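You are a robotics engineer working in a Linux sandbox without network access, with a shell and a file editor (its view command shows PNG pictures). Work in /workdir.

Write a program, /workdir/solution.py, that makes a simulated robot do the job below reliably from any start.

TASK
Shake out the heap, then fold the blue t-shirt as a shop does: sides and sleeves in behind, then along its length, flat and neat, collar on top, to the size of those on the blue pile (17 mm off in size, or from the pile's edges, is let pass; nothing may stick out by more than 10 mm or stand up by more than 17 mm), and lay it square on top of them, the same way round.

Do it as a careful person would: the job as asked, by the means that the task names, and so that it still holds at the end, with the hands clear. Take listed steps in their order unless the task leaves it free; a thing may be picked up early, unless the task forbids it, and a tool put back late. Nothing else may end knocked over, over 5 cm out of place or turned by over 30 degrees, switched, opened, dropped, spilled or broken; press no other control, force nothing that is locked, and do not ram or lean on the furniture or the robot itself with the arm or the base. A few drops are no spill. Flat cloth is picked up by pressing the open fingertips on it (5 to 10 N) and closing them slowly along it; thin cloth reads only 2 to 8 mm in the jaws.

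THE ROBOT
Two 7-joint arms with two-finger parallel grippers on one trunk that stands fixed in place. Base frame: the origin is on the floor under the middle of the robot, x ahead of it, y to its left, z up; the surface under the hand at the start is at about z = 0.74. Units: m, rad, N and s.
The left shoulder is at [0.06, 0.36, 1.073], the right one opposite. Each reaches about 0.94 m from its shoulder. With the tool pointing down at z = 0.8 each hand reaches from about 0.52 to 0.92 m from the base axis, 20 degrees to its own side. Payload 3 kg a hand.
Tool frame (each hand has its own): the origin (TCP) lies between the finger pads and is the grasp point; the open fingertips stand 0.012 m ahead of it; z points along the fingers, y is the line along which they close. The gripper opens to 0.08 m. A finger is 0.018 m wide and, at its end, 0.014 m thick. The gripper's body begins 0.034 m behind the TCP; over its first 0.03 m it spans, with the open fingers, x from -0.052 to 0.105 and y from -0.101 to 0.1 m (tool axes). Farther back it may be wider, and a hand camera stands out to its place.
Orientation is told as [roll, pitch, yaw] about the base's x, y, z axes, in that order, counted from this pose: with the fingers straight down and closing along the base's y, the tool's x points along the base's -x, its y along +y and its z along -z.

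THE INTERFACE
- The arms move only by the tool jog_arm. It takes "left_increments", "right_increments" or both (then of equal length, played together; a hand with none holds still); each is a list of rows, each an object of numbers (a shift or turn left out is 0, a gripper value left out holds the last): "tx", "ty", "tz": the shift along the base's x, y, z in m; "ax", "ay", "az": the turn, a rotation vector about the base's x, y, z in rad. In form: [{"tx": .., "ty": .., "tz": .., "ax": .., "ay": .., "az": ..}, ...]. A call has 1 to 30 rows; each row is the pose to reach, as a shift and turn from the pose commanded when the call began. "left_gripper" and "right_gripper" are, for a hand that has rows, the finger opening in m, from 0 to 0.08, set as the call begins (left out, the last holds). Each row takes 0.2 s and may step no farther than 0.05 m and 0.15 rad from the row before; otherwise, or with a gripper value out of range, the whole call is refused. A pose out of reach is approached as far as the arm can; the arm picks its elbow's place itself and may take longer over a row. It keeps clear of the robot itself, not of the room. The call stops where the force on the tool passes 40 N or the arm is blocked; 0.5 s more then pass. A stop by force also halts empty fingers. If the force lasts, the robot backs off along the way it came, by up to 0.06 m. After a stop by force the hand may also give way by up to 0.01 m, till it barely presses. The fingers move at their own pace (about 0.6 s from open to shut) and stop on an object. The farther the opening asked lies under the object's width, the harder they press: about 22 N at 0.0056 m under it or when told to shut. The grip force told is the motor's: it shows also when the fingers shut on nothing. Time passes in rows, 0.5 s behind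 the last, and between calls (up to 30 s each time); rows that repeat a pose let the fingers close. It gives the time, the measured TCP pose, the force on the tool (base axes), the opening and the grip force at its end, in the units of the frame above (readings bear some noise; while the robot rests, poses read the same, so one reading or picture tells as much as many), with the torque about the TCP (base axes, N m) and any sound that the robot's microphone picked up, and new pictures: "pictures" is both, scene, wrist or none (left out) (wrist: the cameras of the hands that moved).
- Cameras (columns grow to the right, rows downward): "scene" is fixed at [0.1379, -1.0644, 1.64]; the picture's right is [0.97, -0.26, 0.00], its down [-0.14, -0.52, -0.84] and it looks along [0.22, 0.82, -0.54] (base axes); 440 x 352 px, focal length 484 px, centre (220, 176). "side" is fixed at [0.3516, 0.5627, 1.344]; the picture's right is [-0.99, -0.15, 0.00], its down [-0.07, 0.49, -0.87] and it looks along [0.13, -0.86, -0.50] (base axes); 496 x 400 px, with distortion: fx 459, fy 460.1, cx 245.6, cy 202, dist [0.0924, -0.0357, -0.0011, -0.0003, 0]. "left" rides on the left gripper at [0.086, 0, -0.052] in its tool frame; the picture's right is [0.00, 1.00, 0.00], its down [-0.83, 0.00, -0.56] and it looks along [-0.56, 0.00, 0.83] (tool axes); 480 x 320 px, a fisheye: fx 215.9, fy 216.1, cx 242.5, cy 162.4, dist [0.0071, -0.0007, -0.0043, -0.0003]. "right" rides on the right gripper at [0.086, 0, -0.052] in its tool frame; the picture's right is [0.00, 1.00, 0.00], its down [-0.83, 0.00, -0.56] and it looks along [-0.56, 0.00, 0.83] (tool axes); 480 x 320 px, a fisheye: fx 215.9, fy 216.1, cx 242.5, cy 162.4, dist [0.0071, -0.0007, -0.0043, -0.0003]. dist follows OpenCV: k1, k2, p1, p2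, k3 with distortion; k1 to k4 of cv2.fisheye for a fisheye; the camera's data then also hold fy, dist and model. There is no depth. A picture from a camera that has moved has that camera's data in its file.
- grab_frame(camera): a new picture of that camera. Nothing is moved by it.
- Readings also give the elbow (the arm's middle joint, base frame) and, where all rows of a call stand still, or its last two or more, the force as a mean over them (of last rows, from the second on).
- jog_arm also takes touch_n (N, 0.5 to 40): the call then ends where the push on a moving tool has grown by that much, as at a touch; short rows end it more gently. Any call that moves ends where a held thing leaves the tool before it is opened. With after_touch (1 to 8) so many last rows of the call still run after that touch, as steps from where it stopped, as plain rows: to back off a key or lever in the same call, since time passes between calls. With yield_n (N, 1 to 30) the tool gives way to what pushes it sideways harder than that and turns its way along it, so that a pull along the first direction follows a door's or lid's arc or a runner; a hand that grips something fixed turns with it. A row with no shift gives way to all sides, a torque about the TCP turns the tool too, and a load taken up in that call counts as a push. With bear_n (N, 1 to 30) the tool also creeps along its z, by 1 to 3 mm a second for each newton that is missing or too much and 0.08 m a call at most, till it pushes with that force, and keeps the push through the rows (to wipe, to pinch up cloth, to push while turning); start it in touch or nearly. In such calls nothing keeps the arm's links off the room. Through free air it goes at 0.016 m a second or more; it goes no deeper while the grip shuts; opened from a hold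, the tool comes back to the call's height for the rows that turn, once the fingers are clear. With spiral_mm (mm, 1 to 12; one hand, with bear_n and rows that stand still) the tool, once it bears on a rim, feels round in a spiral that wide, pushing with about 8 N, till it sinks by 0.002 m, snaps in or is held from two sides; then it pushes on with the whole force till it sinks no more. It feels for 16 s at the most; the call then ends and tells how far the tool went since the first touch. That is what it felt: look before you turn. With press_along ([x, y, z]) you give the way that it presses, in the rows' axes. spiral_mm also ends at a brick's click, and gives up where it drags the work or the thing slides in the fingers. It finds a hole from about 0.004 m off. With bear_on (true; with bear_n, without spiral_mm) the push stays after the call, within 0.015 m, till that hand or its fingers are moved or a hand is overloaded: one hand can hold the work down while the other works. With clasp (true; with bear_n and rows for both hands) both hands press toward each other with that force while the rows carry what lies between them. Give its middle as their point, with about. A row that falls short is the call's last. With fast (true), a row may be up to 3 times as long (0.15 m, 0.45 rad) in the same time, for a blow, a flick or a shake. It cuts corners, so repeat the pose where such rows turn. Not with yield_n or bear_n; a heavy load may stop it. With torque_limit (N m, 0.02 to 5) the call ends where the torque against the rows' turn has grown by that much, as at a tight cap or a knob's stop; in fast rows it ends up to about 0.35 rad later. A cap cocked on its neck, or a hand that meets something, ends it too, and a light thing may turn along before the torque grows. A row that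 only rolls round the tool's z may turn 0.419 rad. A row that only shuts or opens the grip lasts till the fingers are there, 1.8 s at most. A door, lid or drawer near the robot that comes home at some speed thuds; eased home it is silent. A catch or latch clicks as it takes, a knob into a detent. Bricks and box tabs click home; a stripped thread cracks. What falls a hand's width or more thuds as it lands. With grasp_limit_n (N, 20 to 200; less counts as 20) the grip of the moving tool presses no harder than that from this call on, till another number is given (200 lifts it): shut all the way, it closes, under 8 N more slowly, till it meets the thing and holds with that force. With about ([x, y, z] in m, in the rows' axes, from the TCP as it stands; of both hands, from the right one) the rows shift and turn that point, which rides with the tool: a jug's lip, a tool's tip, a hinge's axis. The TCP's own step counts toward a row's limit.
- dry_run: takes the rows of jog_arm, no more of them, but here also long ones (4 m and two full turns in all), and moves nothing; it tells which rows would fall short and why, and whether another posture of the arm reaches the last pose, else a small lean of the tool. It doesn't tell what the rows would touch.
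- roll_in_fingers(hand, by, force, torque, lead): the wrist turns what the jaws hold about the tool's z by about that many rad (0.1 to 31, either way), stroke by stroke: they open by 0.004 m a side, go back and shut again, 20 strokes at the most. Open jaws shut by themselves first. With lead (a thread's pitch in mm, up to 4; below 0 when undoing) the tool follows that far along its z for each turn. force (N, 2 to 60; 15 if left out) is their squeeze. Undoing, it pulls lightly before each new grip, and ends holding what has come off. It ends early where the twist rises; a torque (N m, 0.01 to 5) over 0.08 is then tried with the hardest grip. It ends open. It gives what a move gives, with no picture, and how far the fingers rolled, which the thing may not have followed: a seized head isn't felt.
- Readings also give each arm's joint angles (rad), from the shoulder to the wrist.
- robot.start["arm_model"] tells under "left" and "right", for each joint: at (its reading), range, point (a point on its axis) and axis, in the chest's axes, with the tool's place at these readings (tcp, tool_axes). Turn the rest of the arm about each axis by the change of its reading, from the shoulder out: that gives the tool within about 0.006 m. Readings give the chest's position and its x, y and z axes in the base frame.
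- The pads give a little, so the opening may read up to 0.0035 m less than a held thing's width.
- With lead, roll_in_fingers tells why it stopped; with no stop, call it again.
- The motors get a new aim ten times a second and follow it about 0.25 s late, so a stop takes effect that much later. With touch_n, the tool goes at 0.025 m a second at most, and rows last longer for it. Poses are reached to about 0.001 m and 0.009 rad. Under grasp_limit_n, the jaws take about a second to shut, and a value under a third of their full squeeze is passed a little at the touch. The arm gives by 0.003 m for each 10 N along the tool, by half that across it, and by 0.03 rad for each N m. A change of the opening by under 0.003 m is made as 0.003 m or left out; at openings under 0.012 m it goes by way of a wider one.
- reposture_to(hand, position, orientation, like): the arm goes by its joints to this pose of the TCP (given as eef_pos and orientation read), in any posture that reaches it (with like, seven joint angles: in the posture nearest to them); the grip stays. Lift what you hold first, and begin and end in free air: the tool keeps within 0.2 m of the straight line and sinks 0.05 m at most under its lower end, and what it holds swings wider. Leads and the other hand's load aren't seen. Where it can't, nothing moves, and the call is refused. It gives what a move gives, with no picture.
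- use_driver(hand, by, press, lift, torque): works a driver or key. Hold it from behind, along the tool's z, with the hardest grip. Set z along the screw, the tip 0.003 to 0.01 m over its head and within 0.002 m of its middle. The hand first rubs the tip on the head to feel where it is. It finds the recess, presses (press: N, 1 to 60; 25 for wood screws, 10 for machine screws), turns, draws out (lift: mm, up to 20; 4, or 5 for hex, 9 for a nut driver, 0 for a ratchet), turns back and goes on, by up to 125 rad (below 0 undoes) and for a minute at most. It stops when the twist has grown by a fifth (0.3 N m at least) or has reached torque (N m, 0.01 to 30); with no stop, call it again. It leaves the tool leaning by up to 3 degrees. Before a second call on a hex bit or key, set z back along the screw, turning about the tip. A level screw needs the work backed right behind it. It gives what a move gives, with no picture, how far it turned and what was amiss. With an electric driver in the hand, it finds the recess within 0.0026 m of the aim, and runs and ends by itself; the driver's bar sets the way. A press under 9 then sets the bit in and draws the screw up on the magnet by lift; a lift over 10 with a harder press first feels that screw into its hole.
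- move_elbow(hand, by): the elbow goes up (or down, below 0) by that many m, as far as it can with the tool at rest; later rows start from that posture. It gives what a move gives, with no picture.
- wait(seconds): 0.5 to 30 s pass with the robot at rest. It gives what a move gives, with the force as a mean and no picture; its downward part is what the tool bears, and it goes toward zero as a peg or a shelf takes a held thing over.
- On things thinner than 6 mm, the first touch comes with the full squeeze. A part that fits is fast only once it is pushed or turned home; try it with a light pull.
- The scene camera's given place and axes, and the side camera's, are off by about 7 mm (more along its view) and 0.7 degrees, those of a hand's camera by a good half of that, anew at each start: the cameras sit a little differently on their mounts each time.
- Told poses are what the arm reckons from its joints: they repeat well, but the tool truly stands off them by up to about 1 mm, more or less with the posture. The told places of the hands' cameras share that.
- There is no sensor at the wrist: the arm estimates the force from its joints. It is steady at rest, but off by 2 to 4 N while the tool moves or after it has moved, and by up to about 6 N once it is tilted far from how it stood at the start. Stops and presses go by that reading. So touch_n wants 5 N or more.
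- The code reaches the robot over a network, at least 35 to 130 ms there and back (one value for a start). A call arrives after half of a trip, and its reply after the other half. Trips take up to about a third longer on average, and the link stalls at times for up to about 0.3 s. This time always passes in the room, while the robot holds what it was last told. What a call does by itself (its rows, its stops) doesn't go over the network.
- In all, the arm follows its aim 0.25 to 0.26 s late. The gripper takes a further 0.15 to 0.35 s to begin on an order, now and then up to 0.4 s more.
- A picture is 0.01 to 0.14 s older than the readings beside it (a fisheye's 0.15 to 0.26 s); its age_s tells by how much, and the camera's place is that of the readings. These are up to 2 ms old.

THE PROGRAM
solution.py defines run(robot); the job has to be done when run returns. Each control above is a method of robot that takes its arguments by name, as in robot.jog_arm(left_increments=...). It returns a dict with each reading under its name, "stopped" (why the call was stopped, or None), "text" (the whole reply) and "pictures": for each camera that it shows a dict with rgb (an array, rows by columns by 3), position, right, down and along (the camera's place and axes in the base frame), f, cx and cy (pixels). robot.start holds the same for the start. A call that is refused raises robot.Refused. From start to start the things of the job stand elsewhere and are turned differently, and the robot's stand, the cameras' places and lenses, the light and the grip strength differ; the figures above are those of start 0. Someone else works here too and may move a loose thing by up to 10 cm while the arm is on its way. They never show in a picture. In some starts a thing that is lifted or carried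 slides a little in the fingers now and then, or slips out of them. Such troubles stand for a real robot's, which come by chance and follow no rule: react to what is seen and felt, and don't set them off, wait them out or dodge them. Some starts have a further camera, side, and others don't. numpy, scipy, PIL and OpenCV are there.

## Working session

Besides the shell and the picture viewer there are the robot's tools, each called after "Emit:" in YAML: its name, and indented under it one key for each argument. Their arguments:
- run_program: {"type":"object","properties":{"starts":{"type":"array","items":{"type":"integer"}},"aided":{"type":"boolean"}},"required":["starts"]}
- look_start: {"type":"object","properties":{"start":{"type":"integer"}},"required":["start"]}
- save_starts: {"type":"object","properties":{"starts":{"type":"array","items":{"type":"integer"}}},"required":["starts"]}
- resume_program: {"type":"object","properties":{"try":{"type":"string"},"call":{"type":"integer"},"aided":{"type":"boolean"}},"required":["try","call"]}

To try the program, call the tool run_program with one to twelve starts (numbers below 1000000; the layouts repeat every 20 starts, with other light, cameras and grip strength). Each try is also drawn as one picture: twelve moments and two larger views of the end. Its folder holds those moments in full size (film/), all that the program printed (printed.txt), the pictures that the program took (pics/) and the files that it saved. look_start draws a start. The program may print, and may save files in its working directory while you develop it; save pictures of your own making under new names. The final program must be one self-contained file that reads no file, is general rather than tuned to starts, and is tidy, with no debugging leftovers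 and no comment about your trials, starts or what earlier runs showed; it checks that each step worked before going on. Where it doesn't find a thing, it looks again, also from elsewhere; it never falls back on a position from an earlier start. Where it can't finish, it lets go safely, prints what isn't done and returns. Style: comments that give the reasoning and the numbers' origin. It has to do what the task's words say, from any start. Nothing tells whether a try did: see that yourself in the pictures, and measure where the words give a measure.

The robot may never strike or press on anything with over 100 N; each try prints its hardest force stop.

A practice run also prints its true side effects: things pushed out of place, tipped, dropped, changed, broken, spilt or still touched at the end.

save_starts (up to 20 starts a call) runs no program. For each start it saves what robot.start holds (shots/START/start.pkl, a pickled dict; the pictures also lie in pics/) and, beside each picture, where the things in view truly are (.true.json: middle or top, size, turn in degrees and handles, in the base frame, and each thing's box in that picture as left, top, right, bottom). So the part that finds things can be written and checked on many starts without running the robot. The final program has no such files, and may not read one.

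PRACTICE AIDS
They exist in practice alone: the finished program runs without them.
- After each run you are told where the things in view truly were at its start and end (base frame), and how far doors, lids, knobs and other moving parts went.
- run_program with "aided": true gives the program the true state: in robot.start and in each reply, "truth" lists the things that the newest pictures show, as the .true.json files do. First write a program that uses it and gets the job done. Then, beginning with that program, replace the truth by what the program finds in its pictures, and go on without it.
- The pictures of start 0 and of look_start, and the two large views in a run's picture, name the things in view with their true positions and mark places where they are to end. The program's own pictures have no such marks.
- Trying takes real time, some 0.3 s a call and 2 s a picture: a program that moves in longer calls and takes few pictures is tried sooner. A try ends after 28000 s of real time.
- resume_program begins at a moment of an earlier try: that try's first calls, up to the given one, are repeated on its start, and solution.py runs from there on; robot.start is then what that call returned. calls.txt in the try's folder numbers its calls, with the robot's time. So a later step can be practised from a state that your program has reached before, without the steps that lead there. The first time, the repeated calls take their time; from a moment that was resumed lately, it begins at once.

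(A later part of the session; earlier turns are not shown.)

```bash
cd /workdir; cat > dev/lib0.py <<'EOF'
import time, json, pickle
import numpy as np, cv2
from scipy.spatial.transform import Rotation as Rot

R0 = np.diag([-1.0, 1.0, -1.0])
def ori(roll=0, pitch=0, yaw=0):
    return Rot.from_euler('xyz', [roll, pitch, yaw]).as_matrix() @ R0
def frame(z, x):
    z = np.array(z, float); z /= np.linalg.norm(z)
    x = np.array(x, float); x = x - z * (x @ z); x /= np.linalg.norm(x)
    return np.column_stack([x, np.cross(z, x), z])
CAM_P = np.array([0.086, 0, -0.052]); CAM_A = np.array([-0.5615, 0, 0.8274]); CAM_D = np.array([-0.8274, 0, -0.5615])
def cam_pose(pos, along, down):
    a = np.array(along, float); a /= np.linalg.norm(a)
    d = np.array(down, float); d = d - a * (d @ a); d /= np.linalg.norm(d)
    W = np.column_stack([np.cross(d, a), d, a]); T = np.column_stack([np.cross(CAM_D, CAM_A), CAM_D, CAM_A])
    R = W @ T.T
    R = Rot.from_matrix(R).as_matrix()
    return np.array(pos) - R @ CAM_P, R

class Bot:
    def __init__(s, robot):
        s.r = robot; s.last = dict(robot.start); s.t0 = time.time(); s.n = 0; s.k = 0
    def pos(s, h): return np.array(s.last[h + '_eef_pos'])
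    def rot(s, h): return ori(*s.last[h + '_orientation'])
    def note(s, res, tag=''):
        s.last.update(res); s.n += 1
        print(f"[{s.n}] {tag} t={res.get('time')} real={time.time()-s.t0:.0f} stop={res.get('stopped')}",
              *[f"{h[0]}:{s.last[h+'_eef_pos']} w={s.last[h+'_width']} F={s.last[h+'_contact_force']}" for h in ('left', 'right')], flush=True)
        return res
    def truth(s):
        t = s.last.get('truth')
        if t:
            for o in (t['things'] if isinstance(t, dict) else t):
                if o['name'] == 'blue t-shirt':
                    print('   TRUTH', {k: v for k, v in o.items() if k not in ('name', 'box')}); return o
    def rows(s, h, poses):
        p0, r0 = s.pos(h), s.rot(h); out = []
        for p, R in poses:
            d = p - p0; v = Rot.from_matrix(R @ r0.T).as_rotvec()
            out.append(dict(zip(('tx', 'ty', 'tz', 'ax', 'ay', 'az'), map(float, [*d, *v]))))
        return out
    def play(s, paths, grip=None, tag='', **kw):
        n = len(next(iter(paths.values())))
        for i in range(0, n, 30):
            a = {h + '_increments': s.rows(h, P[i:i + 30]) for h, P in paths.items()}
            for h, g in (grip or {}).items(): a[h + '_gripper'] = g
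            res = s.note(s.r.jog_arm(**a, **kw), tag)
            if res['stopped']: break
        return res
    def move(s, step=0.045, turn=0.13, grip=None, hold=0, tag='', n=1, opts=None, **goals):
        G = {}
        for h, g in goals.items():
            p, R = g if isinstance(g, tuple) else (g, s.rot(h))
            p = np.array(p, float); v = Rot.from_matrix(R @ s.rot(h).T).as_rotvec()
            G[h] = (p, v); n = max(n, int(np.ceil(np.linalg.norm(p - s.pos(h)) / step)), int(np.ceil(np.linalg.norm(v) / turn)))
        paths = {h: [(s.pos(h) + (p - s.pos(h)) * min(1, (i + 1) / n), Rot.from_rotvec(v * min(1, (i + 1) / n)).as_matrix() @ s.rot(h)) for i in range(n + hold)] for h, (p, v) in G.items()}
        return s.play(paths, grip, tag, **(opts or {}))
    def snap(s, *cams):
        out = {}
        for c in cams:
            res = s.r.grab_frame(camera=c); s.last.update(res); s.n += 1
            out[c] = res['pictures'][c]
        print(f'[{s.n}] snap', cams, f"t={s.last['time']} real={time.time()-s.t0:.0f}")
        s.truth()
        return out
EOF
cat > dev/e1.py <<'EOF'
def run(robot):
    b = Bot(robot)
    o = b.truth()
    c = np.array(o['centre'])
    b.move(left=cam_pose([c[0]+0.02, c[1]+0.1, 1.1], [0.2, 0, -1], [1, 0, 0]), right=cam_pose([0.42, -0.33, 1.08], [0.2, 0, -1], [1, 0, 0]))
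    b.snap('left', 'right')
    b.move(left=([c[0], c[1], 0.92], ori()), right=cam_pose([0.5, -0.5, 1.08], [0.0, 1, -0.2], [0, 0, 1]) if False else ([0.5,-0.45,1.1], ori()))
    b.move(left=([c[0], c[1], 0.80], ori()), step=0.02)
    b.move(left=b.pos('left'), grip={'left': 0}, hold=4)
    b.snap('left', 'side')
    b.move(left=([0.55, 0.05, 1.35], ori()))
    b.snap('left', 'side', 'scene', 'right')
    print(b.last['text'])
EOF
cat dev/lib0.py dev/e1.py > solution.py
```

```text
(no output)
```

Emit:
run_program:
  starts: [0]
  aided: true

```text
start 0: the program ran to its end; ended at 13 s after 13 calls; force stops 0; side effects: party tee is still touched; picture: runs/003_start0/film.png
truly, at the start (base frame, m): blue t-shirt middle [0.42, -0.087, 0.774], its own corners (two of the hem, then the upper outer ends) [[0.409, -0.12, 0.741], [0.398, -0.063, 0.742], [0.411, 0.026, 0.741], [0.463, -0.14, 0.741]], the middle of its top edge [0.415, -0.062, 0.797], 18% lying open; folded blue t-shirt middle [0.438, -0.314, 0.771], turned -75.0 degrees; icing bottle middle [0.548, -0.59, 0.791], turned -90.0 degrees; icing bottle middle [0.468, -0.59, 0.791], turned -90.0 degrees; folded blue t-shirt middle [0.448, -0.302, 0.75], turned -77.0 degrees; icing bottle middle [0.388, -0.59, 0.791], turned -90.0 degrees; grass nozzle middle [0.498, -0.66, 0.756], turned -90.0 degrees; star nozzle middle [0.438, -0.66, 0.759], turned -90.0 degrees; washing basket middle [0.773, -0.37, 0.777], turned -90.0 degrees; round nozzle middle [0.378, -0.66, 0.758], turned -90.0 degrees
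truly, at the end (base frame, m): blue t-shirt middle [0.567, 0.044, 1.222], its own corners (two of the hem, then the upper outer ends) [[0.552, -0.017, 1.018], [0.596, 0.022, 1.064], [0.522, 0.077, 1.202], [0.613, 0.084, 1.149]], the middle of its top edge [0.541, 0.051, 1.336], 11% lying open; icing bottle middle [0.468, -0.59, 0.791], turned -90.0 degrees; icing bottle middle [0.548, -0.59, 0.791], turned -90.0 degrees; folded blue t-shirt middle [0.438, -0.314, 0.771], turned -75.0 degrees; icing bottle middle [0.388, -0.59, 0.791], turned -90.0 degrees; folded blue t-shirt middle [0.448, -0.302, 0.75], turned -77.0 degrees; grass nozzle middle [0.498, -0.66, 0.756], turned -90.0 degrees; star nozzle middle [0.438, -0.66, 0.759], turned -90.0 degrees; light switch rocker middle [0.884, -0.55, 1.193], turned to 7.0 degrees (shut -7.0, open 7.0); round nozzle middle [0.378, -0.66, 0.758], turned -90.0 degrees; washing basket middle [0.773, -0.37, 0.777], turned -90.0 degrees
truly, parts that move: light switch rocker turns from -7 (shut) to 7 (open) degrees: 7 at the start, 7 to 7 on the way, 7 at the end
   TRUTH {'centre': [0.42, -0.087, 0.774], 'corners': [[0.328, -0.045, 0.762], [0.409, -0.18, 0.75], [0.512, -0.125, 0.786], [0.412, 0.031, 0.75]], 'top_z': 0.854, 'own_corners': [[0.409, -0.12, 0.741], [0.398, -0.063, 0.742], [0.411, 0.026, 0.741], [0.463, -0.14, 0.741]], 'lies_open': 0.18, 'neck': [0.415, -0.062, 0.797]}
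[1]  t=1.7 real=2 stop=None l:[0.4989, 0.0122, 1.0183] w=0.08 F=[0.8, -0.3, -0.3] r:[0.4791, -0.3301, 0.9993] w=0.08 F=[-1.4, 0.6, 0.0]
[3] snap ('left', 'right') t=1.7 real=5
   TRUTH {'centre': [0.42, -0.087, 0.774], 'corners': [[0.328, -0.045, 0.762], [0.409, -0.18, 0.75], [0.512, -0.125, 0.786], [0.412, 0.031, 0.75]], 'top_z': 0.854, 'own_corners': [[0.409, -0.12, 0.741], [0.398, -0.063, 0.742], [0.411, 0.026, 0.741], [0.463, -0.14, 0.741]], 'lies_open': 0.18, 'neck': [0.415, -0.062, 0.797]}
[4]  t=3.1 real=7 stop=None l:[0.4205, -0.0865, 0.9201] w=0.08 F=[-0.7, 0.5, -0.2] r:[0.5001, -0.4496, 1.1] w=0.08 F=[-1.9, -0.3, -1.8]
[5]  t=5.1 real=13 stop=None l:[0.4194, -0.0876, 0.8001] w=0.08 F=[-0.1, -0.9, 0.0] r:[0.4995, -0.4505, 1.0996] w=0.08 F=[0.0, 0.5, -1.4]
[6]  t=8.9 real=45 stop=None l:[0.4194, -0.0871, 0.8002] w=0.0047 F=[0.9, -1.0, -1.1] r:[0.4997, -0.4506, 1.0995] w=0.08 F=[0.2, 0.7, -1.4]
[8] snap ('left', 'side') t=8.9 real=49
   TRUTH {'centre': [0.419, -0.089, 0.771], 'corners': [[0.327, -0.045, 0.762], [0.409, -0.181, 0.751], [0.517, -0.126, 0.784], [0.416, 0.027, 0.752]], 'top_z': 0.842, 'own_corners': [[0.409, -0.12, 0.741], [0.397, -0.063, 0.742], [0.413, 0.025, 0.741], [0.463, -0.14, 0.741]], 'lies_open': 0.18, 'neck': [0.41, -0.087, 0.786]}
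[9]  t=12.3 real=79 stop=None l:[0.5508, 0.05, 1.3492] w=0.0047 F=[-1.2, -0.5, -1.2] r:[0.4998, -0.4506, 1.0995] w=0.08 F=[0.2, 1.3, -2.6]
[13] snap ('left', 'side', 'scene', 'right') t=12.3 real=86
   TRUTH {'centre': [0.567, 0.044, 1.222], 'corners': [[0.469, 0.075, 1.317], [0.608, -0.025, 1.104], [0.655, 0.056, 1.156], [0.486, 0.085, 1.322]], 'top_z': 1.382, 'own_corners': [[0.554, -0.017, 1.018], [0.596, 0.022, 1.065], [0.523, 0.075, 1.202], [0.614, 0.084, 1.15]], 'lies_open': 0.11, 'neck': [0.541, 0.051, 1.336]}
taken
```

View /workdir/runs/003_start0/film.png

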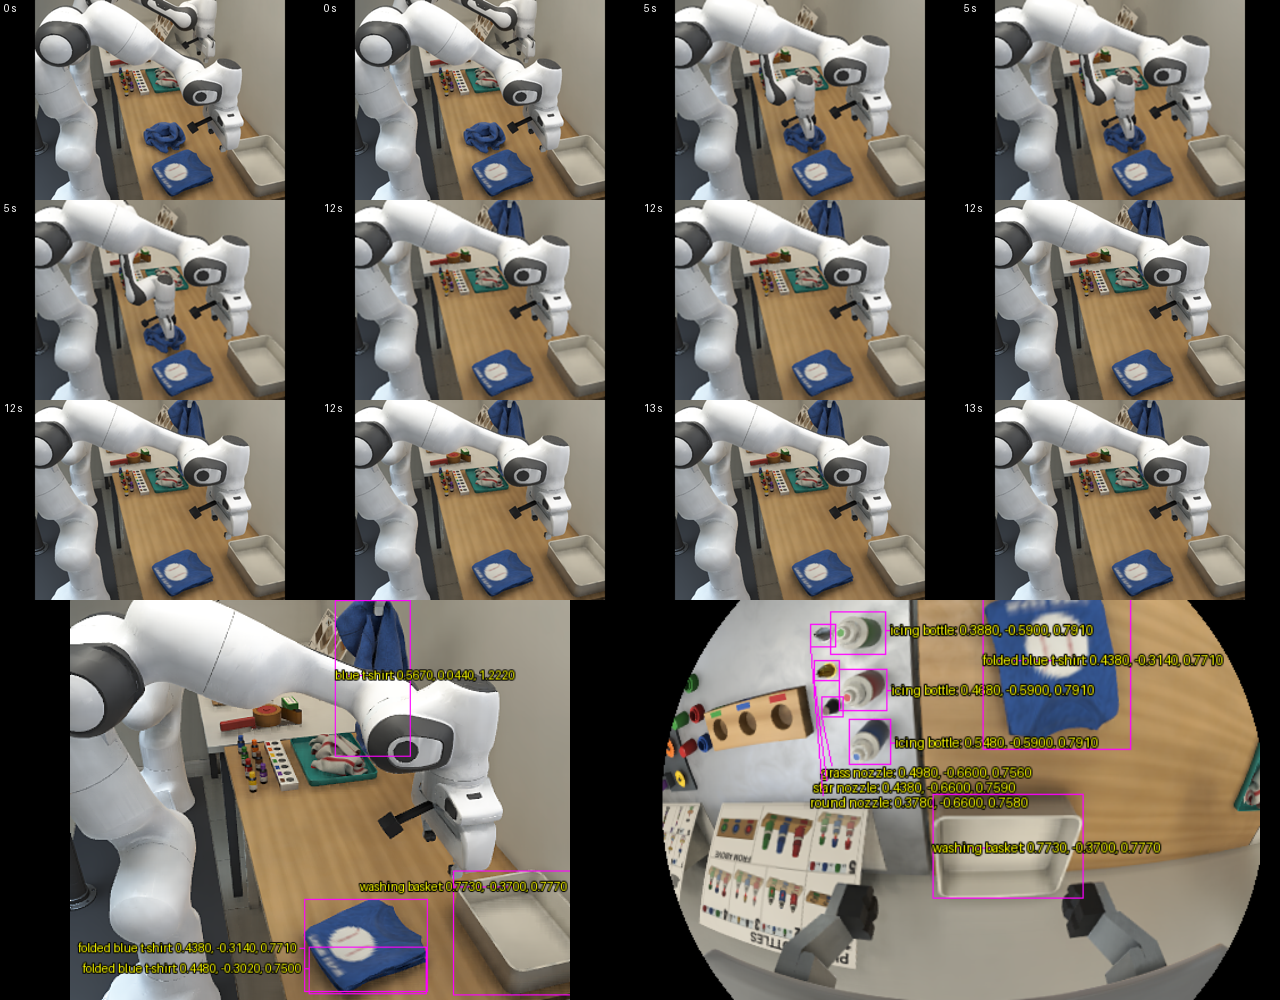

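```bash
cd /workdir; ls runs/003_start0 runs/003_start0/*/; cat runs/003_start0/calls.txt | cut -c1-200; cat > dev/mont.py <<'EOF'
import sys, cv2, numpy as np, os
def mont(files, out, cols=3, w=640):
    ims = []
    for f in files:
        im = cv2.imread(f) if isinstance(f, str) else f
        im = cv2.resize(im, (w, int(im.shape[0] * w / im.shape[1])), interpolation=cv2.INTER_CUBIC if im.shape[1] < w else cv2.INTER_AREA)
        if isinstance(f, str): cv2.putText(im, os.path.basename(f)[:-4], (3, 14), 0, 0.5, (0, 255, 255), 1)
        ims.append(im)
    rows = []
    for i in range(0, len(ims), cols):
        r = ims[i:i + cols]; h = max(a.shape[0] for a in r)
        r = [np.pad(a, ((0, h - a.shape[0]), (0, 0), (0, 0))) for a in r]; r += [np.zeros((h, w, 3), np.uint8)] * (cols - len(r))
        rows.append(np.hstack(r))
    cv2.imwrite(out, np.vstack(rows))
if __name__ == '__main__':
    mont(sys.argv[3:], '/workdir/view/m.png', int(sys.argv[1]), int(sys.argv[2]))
EOF
python3 dev/mont.py 3 600 $(ls runs/003_start0/pics/*.png | tail -8)
```

```text
runs/003_start0:
calls.txt
film
film.png
pics
printed.txt
solution.py

runs/003_start0/film/:
00_0s.png
01_0s.png
02_5s.png
03_5s.png
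04_5s.png
05_12s.png
06_12s.png
07_12s.png
08_12s.png
09_12s.png
10_13s.png
11_13s.png

runs/003_start0/pics/:
000_left.json
000_left.png
000_right.json
000_right.png
000_scene.json
000_scene.png
000_side.json
000_side.png
002_left.json
002_left.png
003_right.json
003_right.png
008_left.json
008_left.png
009_side.json
009_side.png
012_left.json
012_left.png
013_side.json
013_side.png
014_scene.json
014_scene.png
015_right.json
015_right.png
1 1.7 s jog_arm
2 1.8 s grab_frame
3 1.8 s grab_frame
4 3.1 s jog_arm
5 5.1 s jog_arm
6 8.9 s jog_arm
7 8.9 s grab_frame
8 9.0 s grab_frame
9 12.3 s jog_arm
10 12.3 s grab_frame
11 12.4 s grab_frame
12 12.5 s grab_frame
13 12.5 s grab_frame
```

View /workdir/view/m.png

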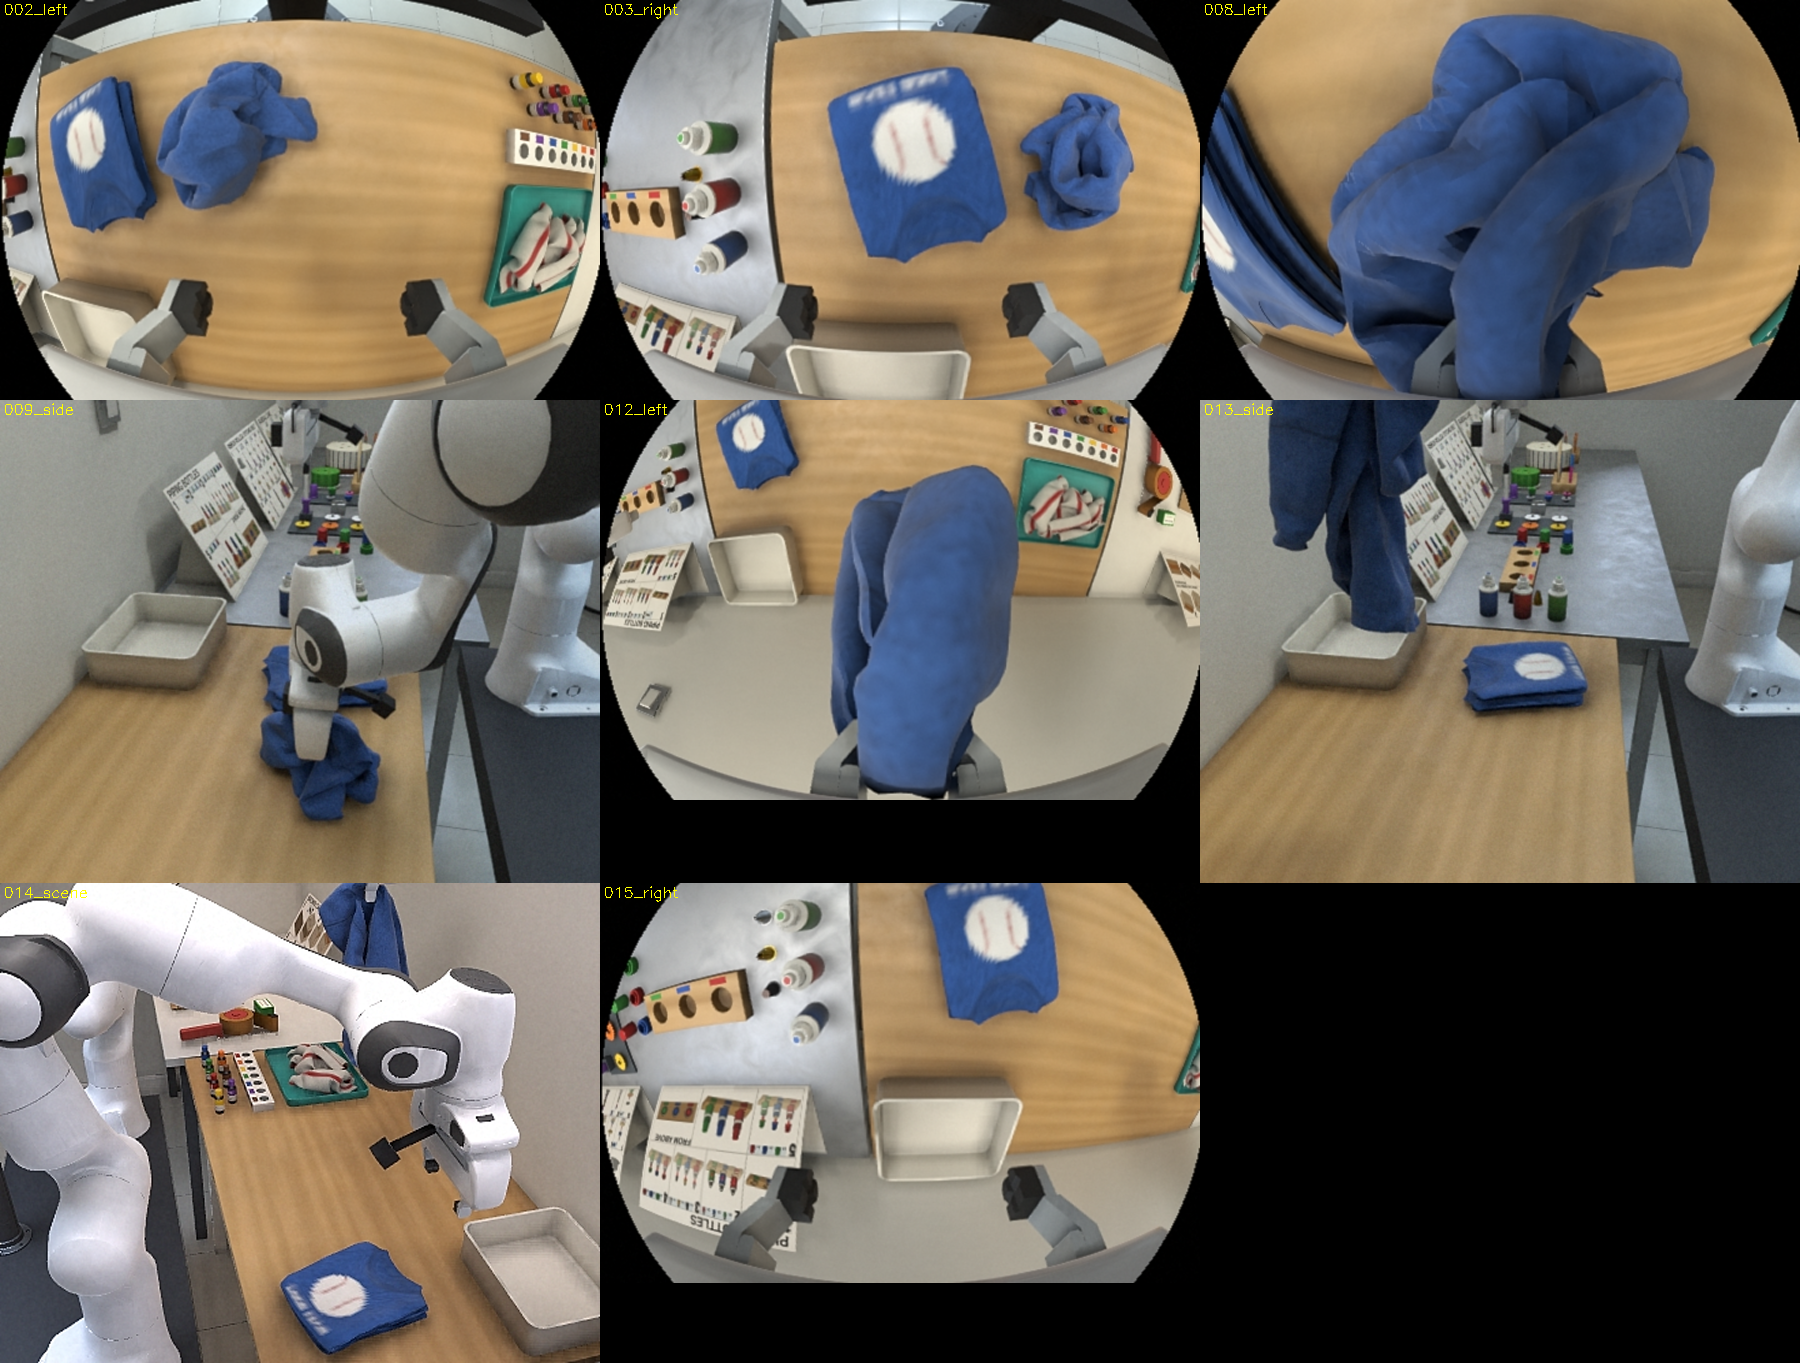

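```bash
cd /workdir; cat > dev/kin.py <<'EOF'
import numpy as np, pickle
from scipy.spatial.transform import Rotation as Rot
S = pickle.load(open('/workdir/shots/0/start.pkl', 'rb'))
CH = np.array([0, 0, 1.073])
def rodr(a, t):
    K = np.array([[0, -a[2], a[1]], [a[2], 0, -a[0]], [-a[1], a[0], 0]])
    return np.eye(3) + np.sin(t) * K + (1 - np.cos(t)) * K @ K
class Kin:
    def __init__(s, h):
        m = S['arm_model'][h]; s.at = np.array(m['at']); s.rng = np.array(m['range']); s.P = np.array(m['point']) + CH
        s.A = np.array(m['axis']); s.A /= np.linalg.norm(s.A, axis=1)[:, None]; s.tcp = np.array(m['tcp']) + CH; s.T = np.array(m['tool_axes']).T
    def fk(s, q):
        R = np.eye(3); t = np.zeros(3); P = []; A = []
        for i in range(7):
            p = R @ s.P[i] + t; a = R @ s.A[i]; P.append(p); A.append(a)
            Q = rodr(a, q[i] - s.at[i]); R = Q @ R; t = Q @ (t - p) + p
        return R @ s.tcp + t, R @ s.T, np.array(P), np.array(A)
    def ik(s, p, R, q=None, it=60):
        q = s.at.copy() if q is None else q.copy()
        for _ in range(it):
            x, Q, P, A = s.fk(q)
            e = np.r_[p - x, 0.3 * Rot.from_matrix(R @ Q.T).as_rotvec()]
            if np.linalg.norm(e) < 3e-4: break
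            J = np.vstack([np.cross(A, x - P).T, 0.3 * A.T])
            w = np.ones(7)
            for k in range(2):
                dq = w * ((J * w).T @ np.linalg.solve((J * w) @ (J * w).T + 1e-4 * np.eye(6), e))
                dq *= min(1, 0.3 / np.abs(dq).max())
                bad = (q + dq < s.rng[:, 0]) | (q + dq > s.rng[:, 1])
                if not bad.any(): break
                w[bad] = 0.02
            q = np.clip(q + dq, s.rng[:, 0], s.rng[:, 1])
        return q, np.linalg.norm(e)
    def path(s, poses, q=None, verbose=True):
        q = s.at.copy() if q is None else q
        for p, R in poses:
            x, Q, _, _ = s.fk(q); v = Rot.from_matrix(R @ Q.T).as_rotvec(); worst = 0
            for u in np.linspace(0, 1, 13)[1:]:
                q, e = s.ik(x + (np.array(p) - x) * u, Rot.from_rotvec(v * u).as_matrix() @ Q, q, 25); worst = max(worst, e)
            if verbose: print(np.round(p, 2), 'err %.3f/%.3f' % (e, worst), 'q', np.round(q, 2), 'margin %.2f' % np.minimum(q - s.rng[:, 0], s.rng[:, 1] - q).min(), 'elbow', np.round(s.fk(q)[2][3], 2), 'wrist', np.round(s.fk(q)[2][5], 2))
        return q
EOF
cat > /tmp/t.py <<'EOF'
import sys; sys.path.insert(0,'/workdir/dev')
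from kin import *; from lib0 import *
K=Kin('right')
for z,x in [([0,1,0],[0,0,1]),([0,1,0],[0,0,-1]),([0,1,0],[-1,0,0]),([1,1,0],[0,0,-1]),([1,1,0],[0,0,1]),([0,1,-0.6],[0,-1,-1]),([1,1,-1],[-1,-1,-1]),([1,1,-1],[1,1,1])]:
    print(z,x)
    K.path([([0.55,-0.2,1.0],frame(z,x)),([0.55,0,0.92],frame(z,x)),([0.55,0,1.4],frame(z,x))])
print('down')
for p in [[0.25,-0.16,1.25],[0.25,-0.16,0.8],[0.3,0,0.75],[0.3,0.2,0.75],[0.5,0.25,0.75],[0.75,0.1,0.75],[0.8,-0.1,0.75],[0.85,-0.2,0.75],[0.55,0,1.4],[0.55,0,1.5],[0.6,-0.1,1.45]]:
    K.path([(p,ori())])
EOF
python3 /tmp/t.py
```

```text
[0, 1, 0] [0, 0, 1]
[ 0.55 -0.2   1.  ] err 0.000/0.000 q [-0.16  0.29  0.06  2.29  1.47  1.61  0.57] margin 0.75 elbow [ 0.23 -0.38  1.35] wrist [ 0.5  -0.41  1.07]
[0.55 0.   0.92] err 0.000/0.000 q [0.09 0.54 0.25 2.14 1.79 1.32 0.42] margin 0.90 elbow [ 0.29 -0.32  1.3 ] wrist [ 0.51 -0.21  1.  ]
[0.55 0.   1.4 ] err 0.000/0.000 q [ 0.06 -0.14  0.28  1.87  1.67  1.25  1.4 ] margin 0.68 elbow [ 0.09 -0.34  1.4 ] wrist [ 0.46 -0.21  1.42]
[0, 1, 0] [0, 0, -1]
[ 0.55 -0.2   1.  ] err 0.000/0.000 q [ 0.28  0.31 -0.4   2.28  1.55  1.73 -2.58] margin 0.75 elbow [ 0.23 -0.34  1.35] wrist [ 0.5  -0.41  1.07]
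[0.55 0.   0.92] err 0.000/0.000 q [ 0.49  0.53 -0.17  2.15  1.91  1.5  -2.68] margin 0.89 elbow [ 0.27 -0.26  1.3 ] wrist [ 0.51 -0.21  1.  ]
[0.55 0.   1.4 ] err 0.000/0.000 q [ 0.55 -0.14 -0.17  1.87  1.61  1.19 -1.75] margin 1.17 elbow [ 0.1  -0.35  1.4 ] wrist [ 0.46 -0.21  1.42]
[0, 1, 0] [-1, 0, 0]
[ 0.55 -0.2   1.  ] err 0.000/0.000 q [-0.04  0.29 -0.07  2.28  1.49  1.64 -1.  ] margin 0.75 elbow [ 0.23 -0.37  1.35] wrist [ 0.5  -0.41  1.07]
[0.55 0.   0.92] err 0.000/0.000 q [ 0.2   0.53  0.13  2.14  1.83  1.37 -1.14] margin 0.89 elbow [ 0.28 -0.3   1.3 ] wrist [ 0.51 -0.21  1.  ]
[0.55 0.   1.4 ] err 0.000/0.000 q [ 0.19 -0.14  0.15  1.87  1.65  1.23 -0.18] margin 1.17 elbow [ 0.09 -0.34  1.4 ] wrist [ 0.46 -0.21  1.42]
[1, 1, 0] [0, 0, -1]
[ 0.55 -0.2   1.  ] err 0.000/0.000 q [ 0.74 -0.01 -0.64  2.68  2.4   1.21 -2.84] margin 0.35 elbow [ 0.14 -0.35  1.39] wrist [ 0.39 -0.33  1.08]
[0.55 0.   0.92] err 0.000/0.000 q [ 0.18  0.4   0.37  2.41  2.86  1.19 -3.18] margin 0.00 elbow [ 0.24 -0.3   1.33] wrist [ 0.41 -0.15  1.01]
[0.55 0.   1.4 ] err 0.000/0.003 q [-1.71  0.28  2.48  1.77  2.67 -0.02 -2.84] margin 0.19 elbow [ 0.11 -0.39  1.39] wrist [ 0.39 -0.13  1.48]
[1, 1, 0] [0, 0, 1]
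[ 0.55 -0.2   1.  ] err 0.000/0.000 q [ 0.04 -0.01  0.06  2.68  2.4   1.22  0.31] margin 0.35 elbow [ 0.14 -0.35  1.39] wrist [ 0.38 -0.33  1.08]
[0.55 0.   0.92] err 0.000/0.000 q [ 0.12  0.41  0.43  2.4   2.85  1.18 -0.06] margin 0.01 elbow [ 0.25 -0.3   1.33] wrist [ 0.41 -0.15  1.01]
[0.55 0.   1.4 ] err 0.000/0.003 q [-1.72  0.27  2.5   1.77  2.66 -0.02  0.32] margin 0.21 elbow [ 0.11 -0.39  1.4 ] wrist [ 0.38 -0.13  1.48]
[0, 1, -0.6] [0, -1, -1]
[ 0.55 -0.2   1.  ] err 0.000/0.000 q [ 0.3   0.07 -0.27  2.33  1.21  1.18 -2.31] margin 0.71 elbow [ 0.16 -0.35  1.38] wrist [ 0.49 -0.35  1.16]
[0.55 0.   0.92] err 0.000/0.000 q [ 0.51  0.35 -0.05  2.16  1.59  0.89 -2.38] margin 0.88 elbow [ 0.22 -0.27  1.34] wrist [ 0.49 -0.14  1.08]
[0.55 0.   1.4 ] err 0.000/0.000 q [ 0.5  -0.08 -0.1   1.62  0.98  1.24 -1.33] margin 1.42 elbow [ 0.11 -0.34  1.39] wrist [ 0.46 -0.19  1.49]
[1, 1, -1] [-1, -1, -1]
[ 0.55 -0.2   1.  ] err 0.000/0.000 q [ 0.69 -0.12 -0.38  2.52  1.96  0.38 -2.31] margin 0.52 elbow [ 0.11 -0.36  1.4 ] wrist [ 0.41 -0.25  1.17]
[0.55 0.   0.92] err 0.000/0.000 q [ 0.9   0.31 -0.24  2.15  2.67  0.31 -2.69] margin 0.20 elbow [ 0.18 -0.24  1.35] wrist [ 0.44 -0.06  1.1 ]
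[0.55 0.   1.4 ] err 0.000/0.000 q [ 0.44 -0.26  0.15  1.9   0.34  0.57 -0.37] margin 1.13 elbow [ 0.05 -0.35  1.4 ] wrist [ 0.37 -0.13  1.45]
[1, 1, -1] [1, 1, 1]
[ 0.55 -0.2   1.  ] err 0.000/0.000 q [ 0.11 -0.12  0.2   2.53  1.96  0.44  0.88] margin 0.51 elbow [ 0.1  -0.34  1.4 ] wrist [ 0.41 -0.25  1.17]
[0.55 0.   0.92] err 0.000/0.000 q [0.39 0.32 0.26 2.12 2.81 0.25 0.16] margin 0.05 elbow [ 0.21 -0.27  1.35] wrist [ 0.46 -0.07  1.11]
[0.55 0.   1.4 ] err 0.096/0.096 q [-0.96 -0.83  1.09  1.82  1.42  1.09  2.08] margin 0.00 elbow [ 0.   -0.15  1.31] wrist [ 0.36 -0.06  1.44]
down
[ 0.25 -0.16  1.25] err 0.000/0.000 q [ 0.14 -0.97  0.37  2.33  0.3   1.74  0.4 ] margin 0.71 elbow [-0.16 -0.36  1.32] wrist [ 0.17 -0.19  1.46]
[ 0.25 -0.16  0.8 ] err 0.000/0.000 q [-1.1  -0.09  2.17  3.02  0.83  0.1   0.24] margin 0.02 elbow [ 0.09 -0.26  1.38] wrist [ 0.16 -0.18  1.01]
[0.3  0.   0.75] err 0.000/0.000 q [ 0.63  0.46  0.24  2.53 -0.58  0.19  1.41] margin 0.50 elbow [ 0.22 -0.22  1.32] wrist [ 0.29 -0.09  0.96]
[0.3  0.2  0.75] err 0.000/0.000 q [ 0.78  0.77  0.37  1.92 -0.51  0.55  1.5 ] margin 0.58 elbow [ 0.23 -0.15  1.25] wrist [0.29 0.11 0.96]
[0.5  0.25 0.75] err 0.000/0.000 q [ 0.75  1.12  0.29  1.18 -0.34  0.89  1.1 ] margin 0.60 elbow [ 0.28 -0.13  1.14] wrist [0.46 0.17 0.96]
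[0.75 0.1  0.75] err 0.033/0.033 q [ 0.57  1.44  0.06  0.54 -0.07  1.16  0.6 ] margin 0.29 elbow [ 0.33 -0.18  1.03] wrist [0.65 0.03 0.96]
[ 0.8  -0.1   0.75] err 0.000/0.000 q [ 0.28  1.27  0.12  0.85 -0.13  1.02  0.38] margin 0.46 elbow [ 0.37 -0.26  1.09] wrist [ 0.72 -0.13  0.96]
[ 0.85 -0.2   0.75] err 0.008/0.008 q [ 0.18  1.36  0.04  0.68 -0.04  1.09  0.21] margin 0.37 elbow [ 0.38 -0.3   1.06] wrist [ 0.75 -0.22  0.96]
[0.55 0.   1.4 ] err 0.031/0.031 q [ 0.44  0.5   0.48  0.54 -0.26  2.13  0.74] margin 0.44 elbow [ 0.24 -0.23  1.32] wrist [ 0.47 -0.06  1.59]
[0.55 0.   1.5 ] err 0.128/0.128 q [ 0.42  0.56  0.66  0.38 -0.36  2.29  0.9 ] margin 0.28 elbow [ 0.24 -0.22  1.31] wrist [ 0.46 -0.09  1.61]
[ 0.6  -0.1   1.45] err 0.070/0.070 q [ 0.29  0.58  0.58  0.34 -0.37  2.28  0.62] margin 0.24 elbow [ 0.27 -0.25  1.3 ] wrist [ 0.5  -0.15  1.6 ]
```

```bash
cd /workdir; cat > dev/e2.py <<'EOF'
SIDE = {'left': 1, 'right': -1}
def level(h, cam_up=True):
    return frame([0, -SIDE[h], 0], [0, 0, 1 if cam_up else -1])
def shake(b, h, amp=0.08, n=3):
    p, R = b.pos(h), b.rot(h)
    P = []
    for i in range(n): P += [(p + [0, 0, -amp], R), (p, R)]
    b.play({h: P + [(p, R)] * 2}, fast=True, tag='shake')
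def run(robot):
    b = Bot(robot)
    o = b.truth()
    c = np.array(o['centre'])
    b.move(left=([c[0], c[1], 0.92], ori()), right=([0.55,-0.36,1.0], level('right', False)))
    b.move(left=([c[0], c[1], 0.80], ori()), step=0.03)
    b.move(left=b.pos('left'), grip={'left': 0})
    b.move(left=([0.55, 0.05, 1.37], ori()))
    shake(b, 'left')
    b.snap('right')
    o = b.truth()
    hem = np.array(o['own_corners'][:2]); g = hem[np.argmin(hem[:, 2])] + [0, 0, 0.015]
    b.move(right=g + [0, -0.12, 0])
    b.snap('right')
    b.move(right=g + [0, 0.005, 0])
    b.move(right=b.pos('right'), grip={'right': 0})
    b.snap('right')
    b.move(right=([0.55, -0.2, 1.3], level('right', False)), left=([0.55, 0.1, 1.3], ori()))
    b.snap('scene', 'side')
    b.move(left=b.pos('left'), grip={'left': 0.08})
    b.move(right=([0.55, -0.03, 1.45], level('right', False)), left=([0.55, 0.3, 1.05], level('left', False)))
    shake(b, 'right')
    b.snap('left')
    for a in (0.7, -0.7):
        b.move(right=([0.55, -0.03, 1.45], Rot.from_rotvec([0, 0, a]).as_matrix() @ level('right', False)))
        b.snap('left')
EOF
cat dev/lib0.py dev/e2.py > solution.py
```

```text
(no output)
```

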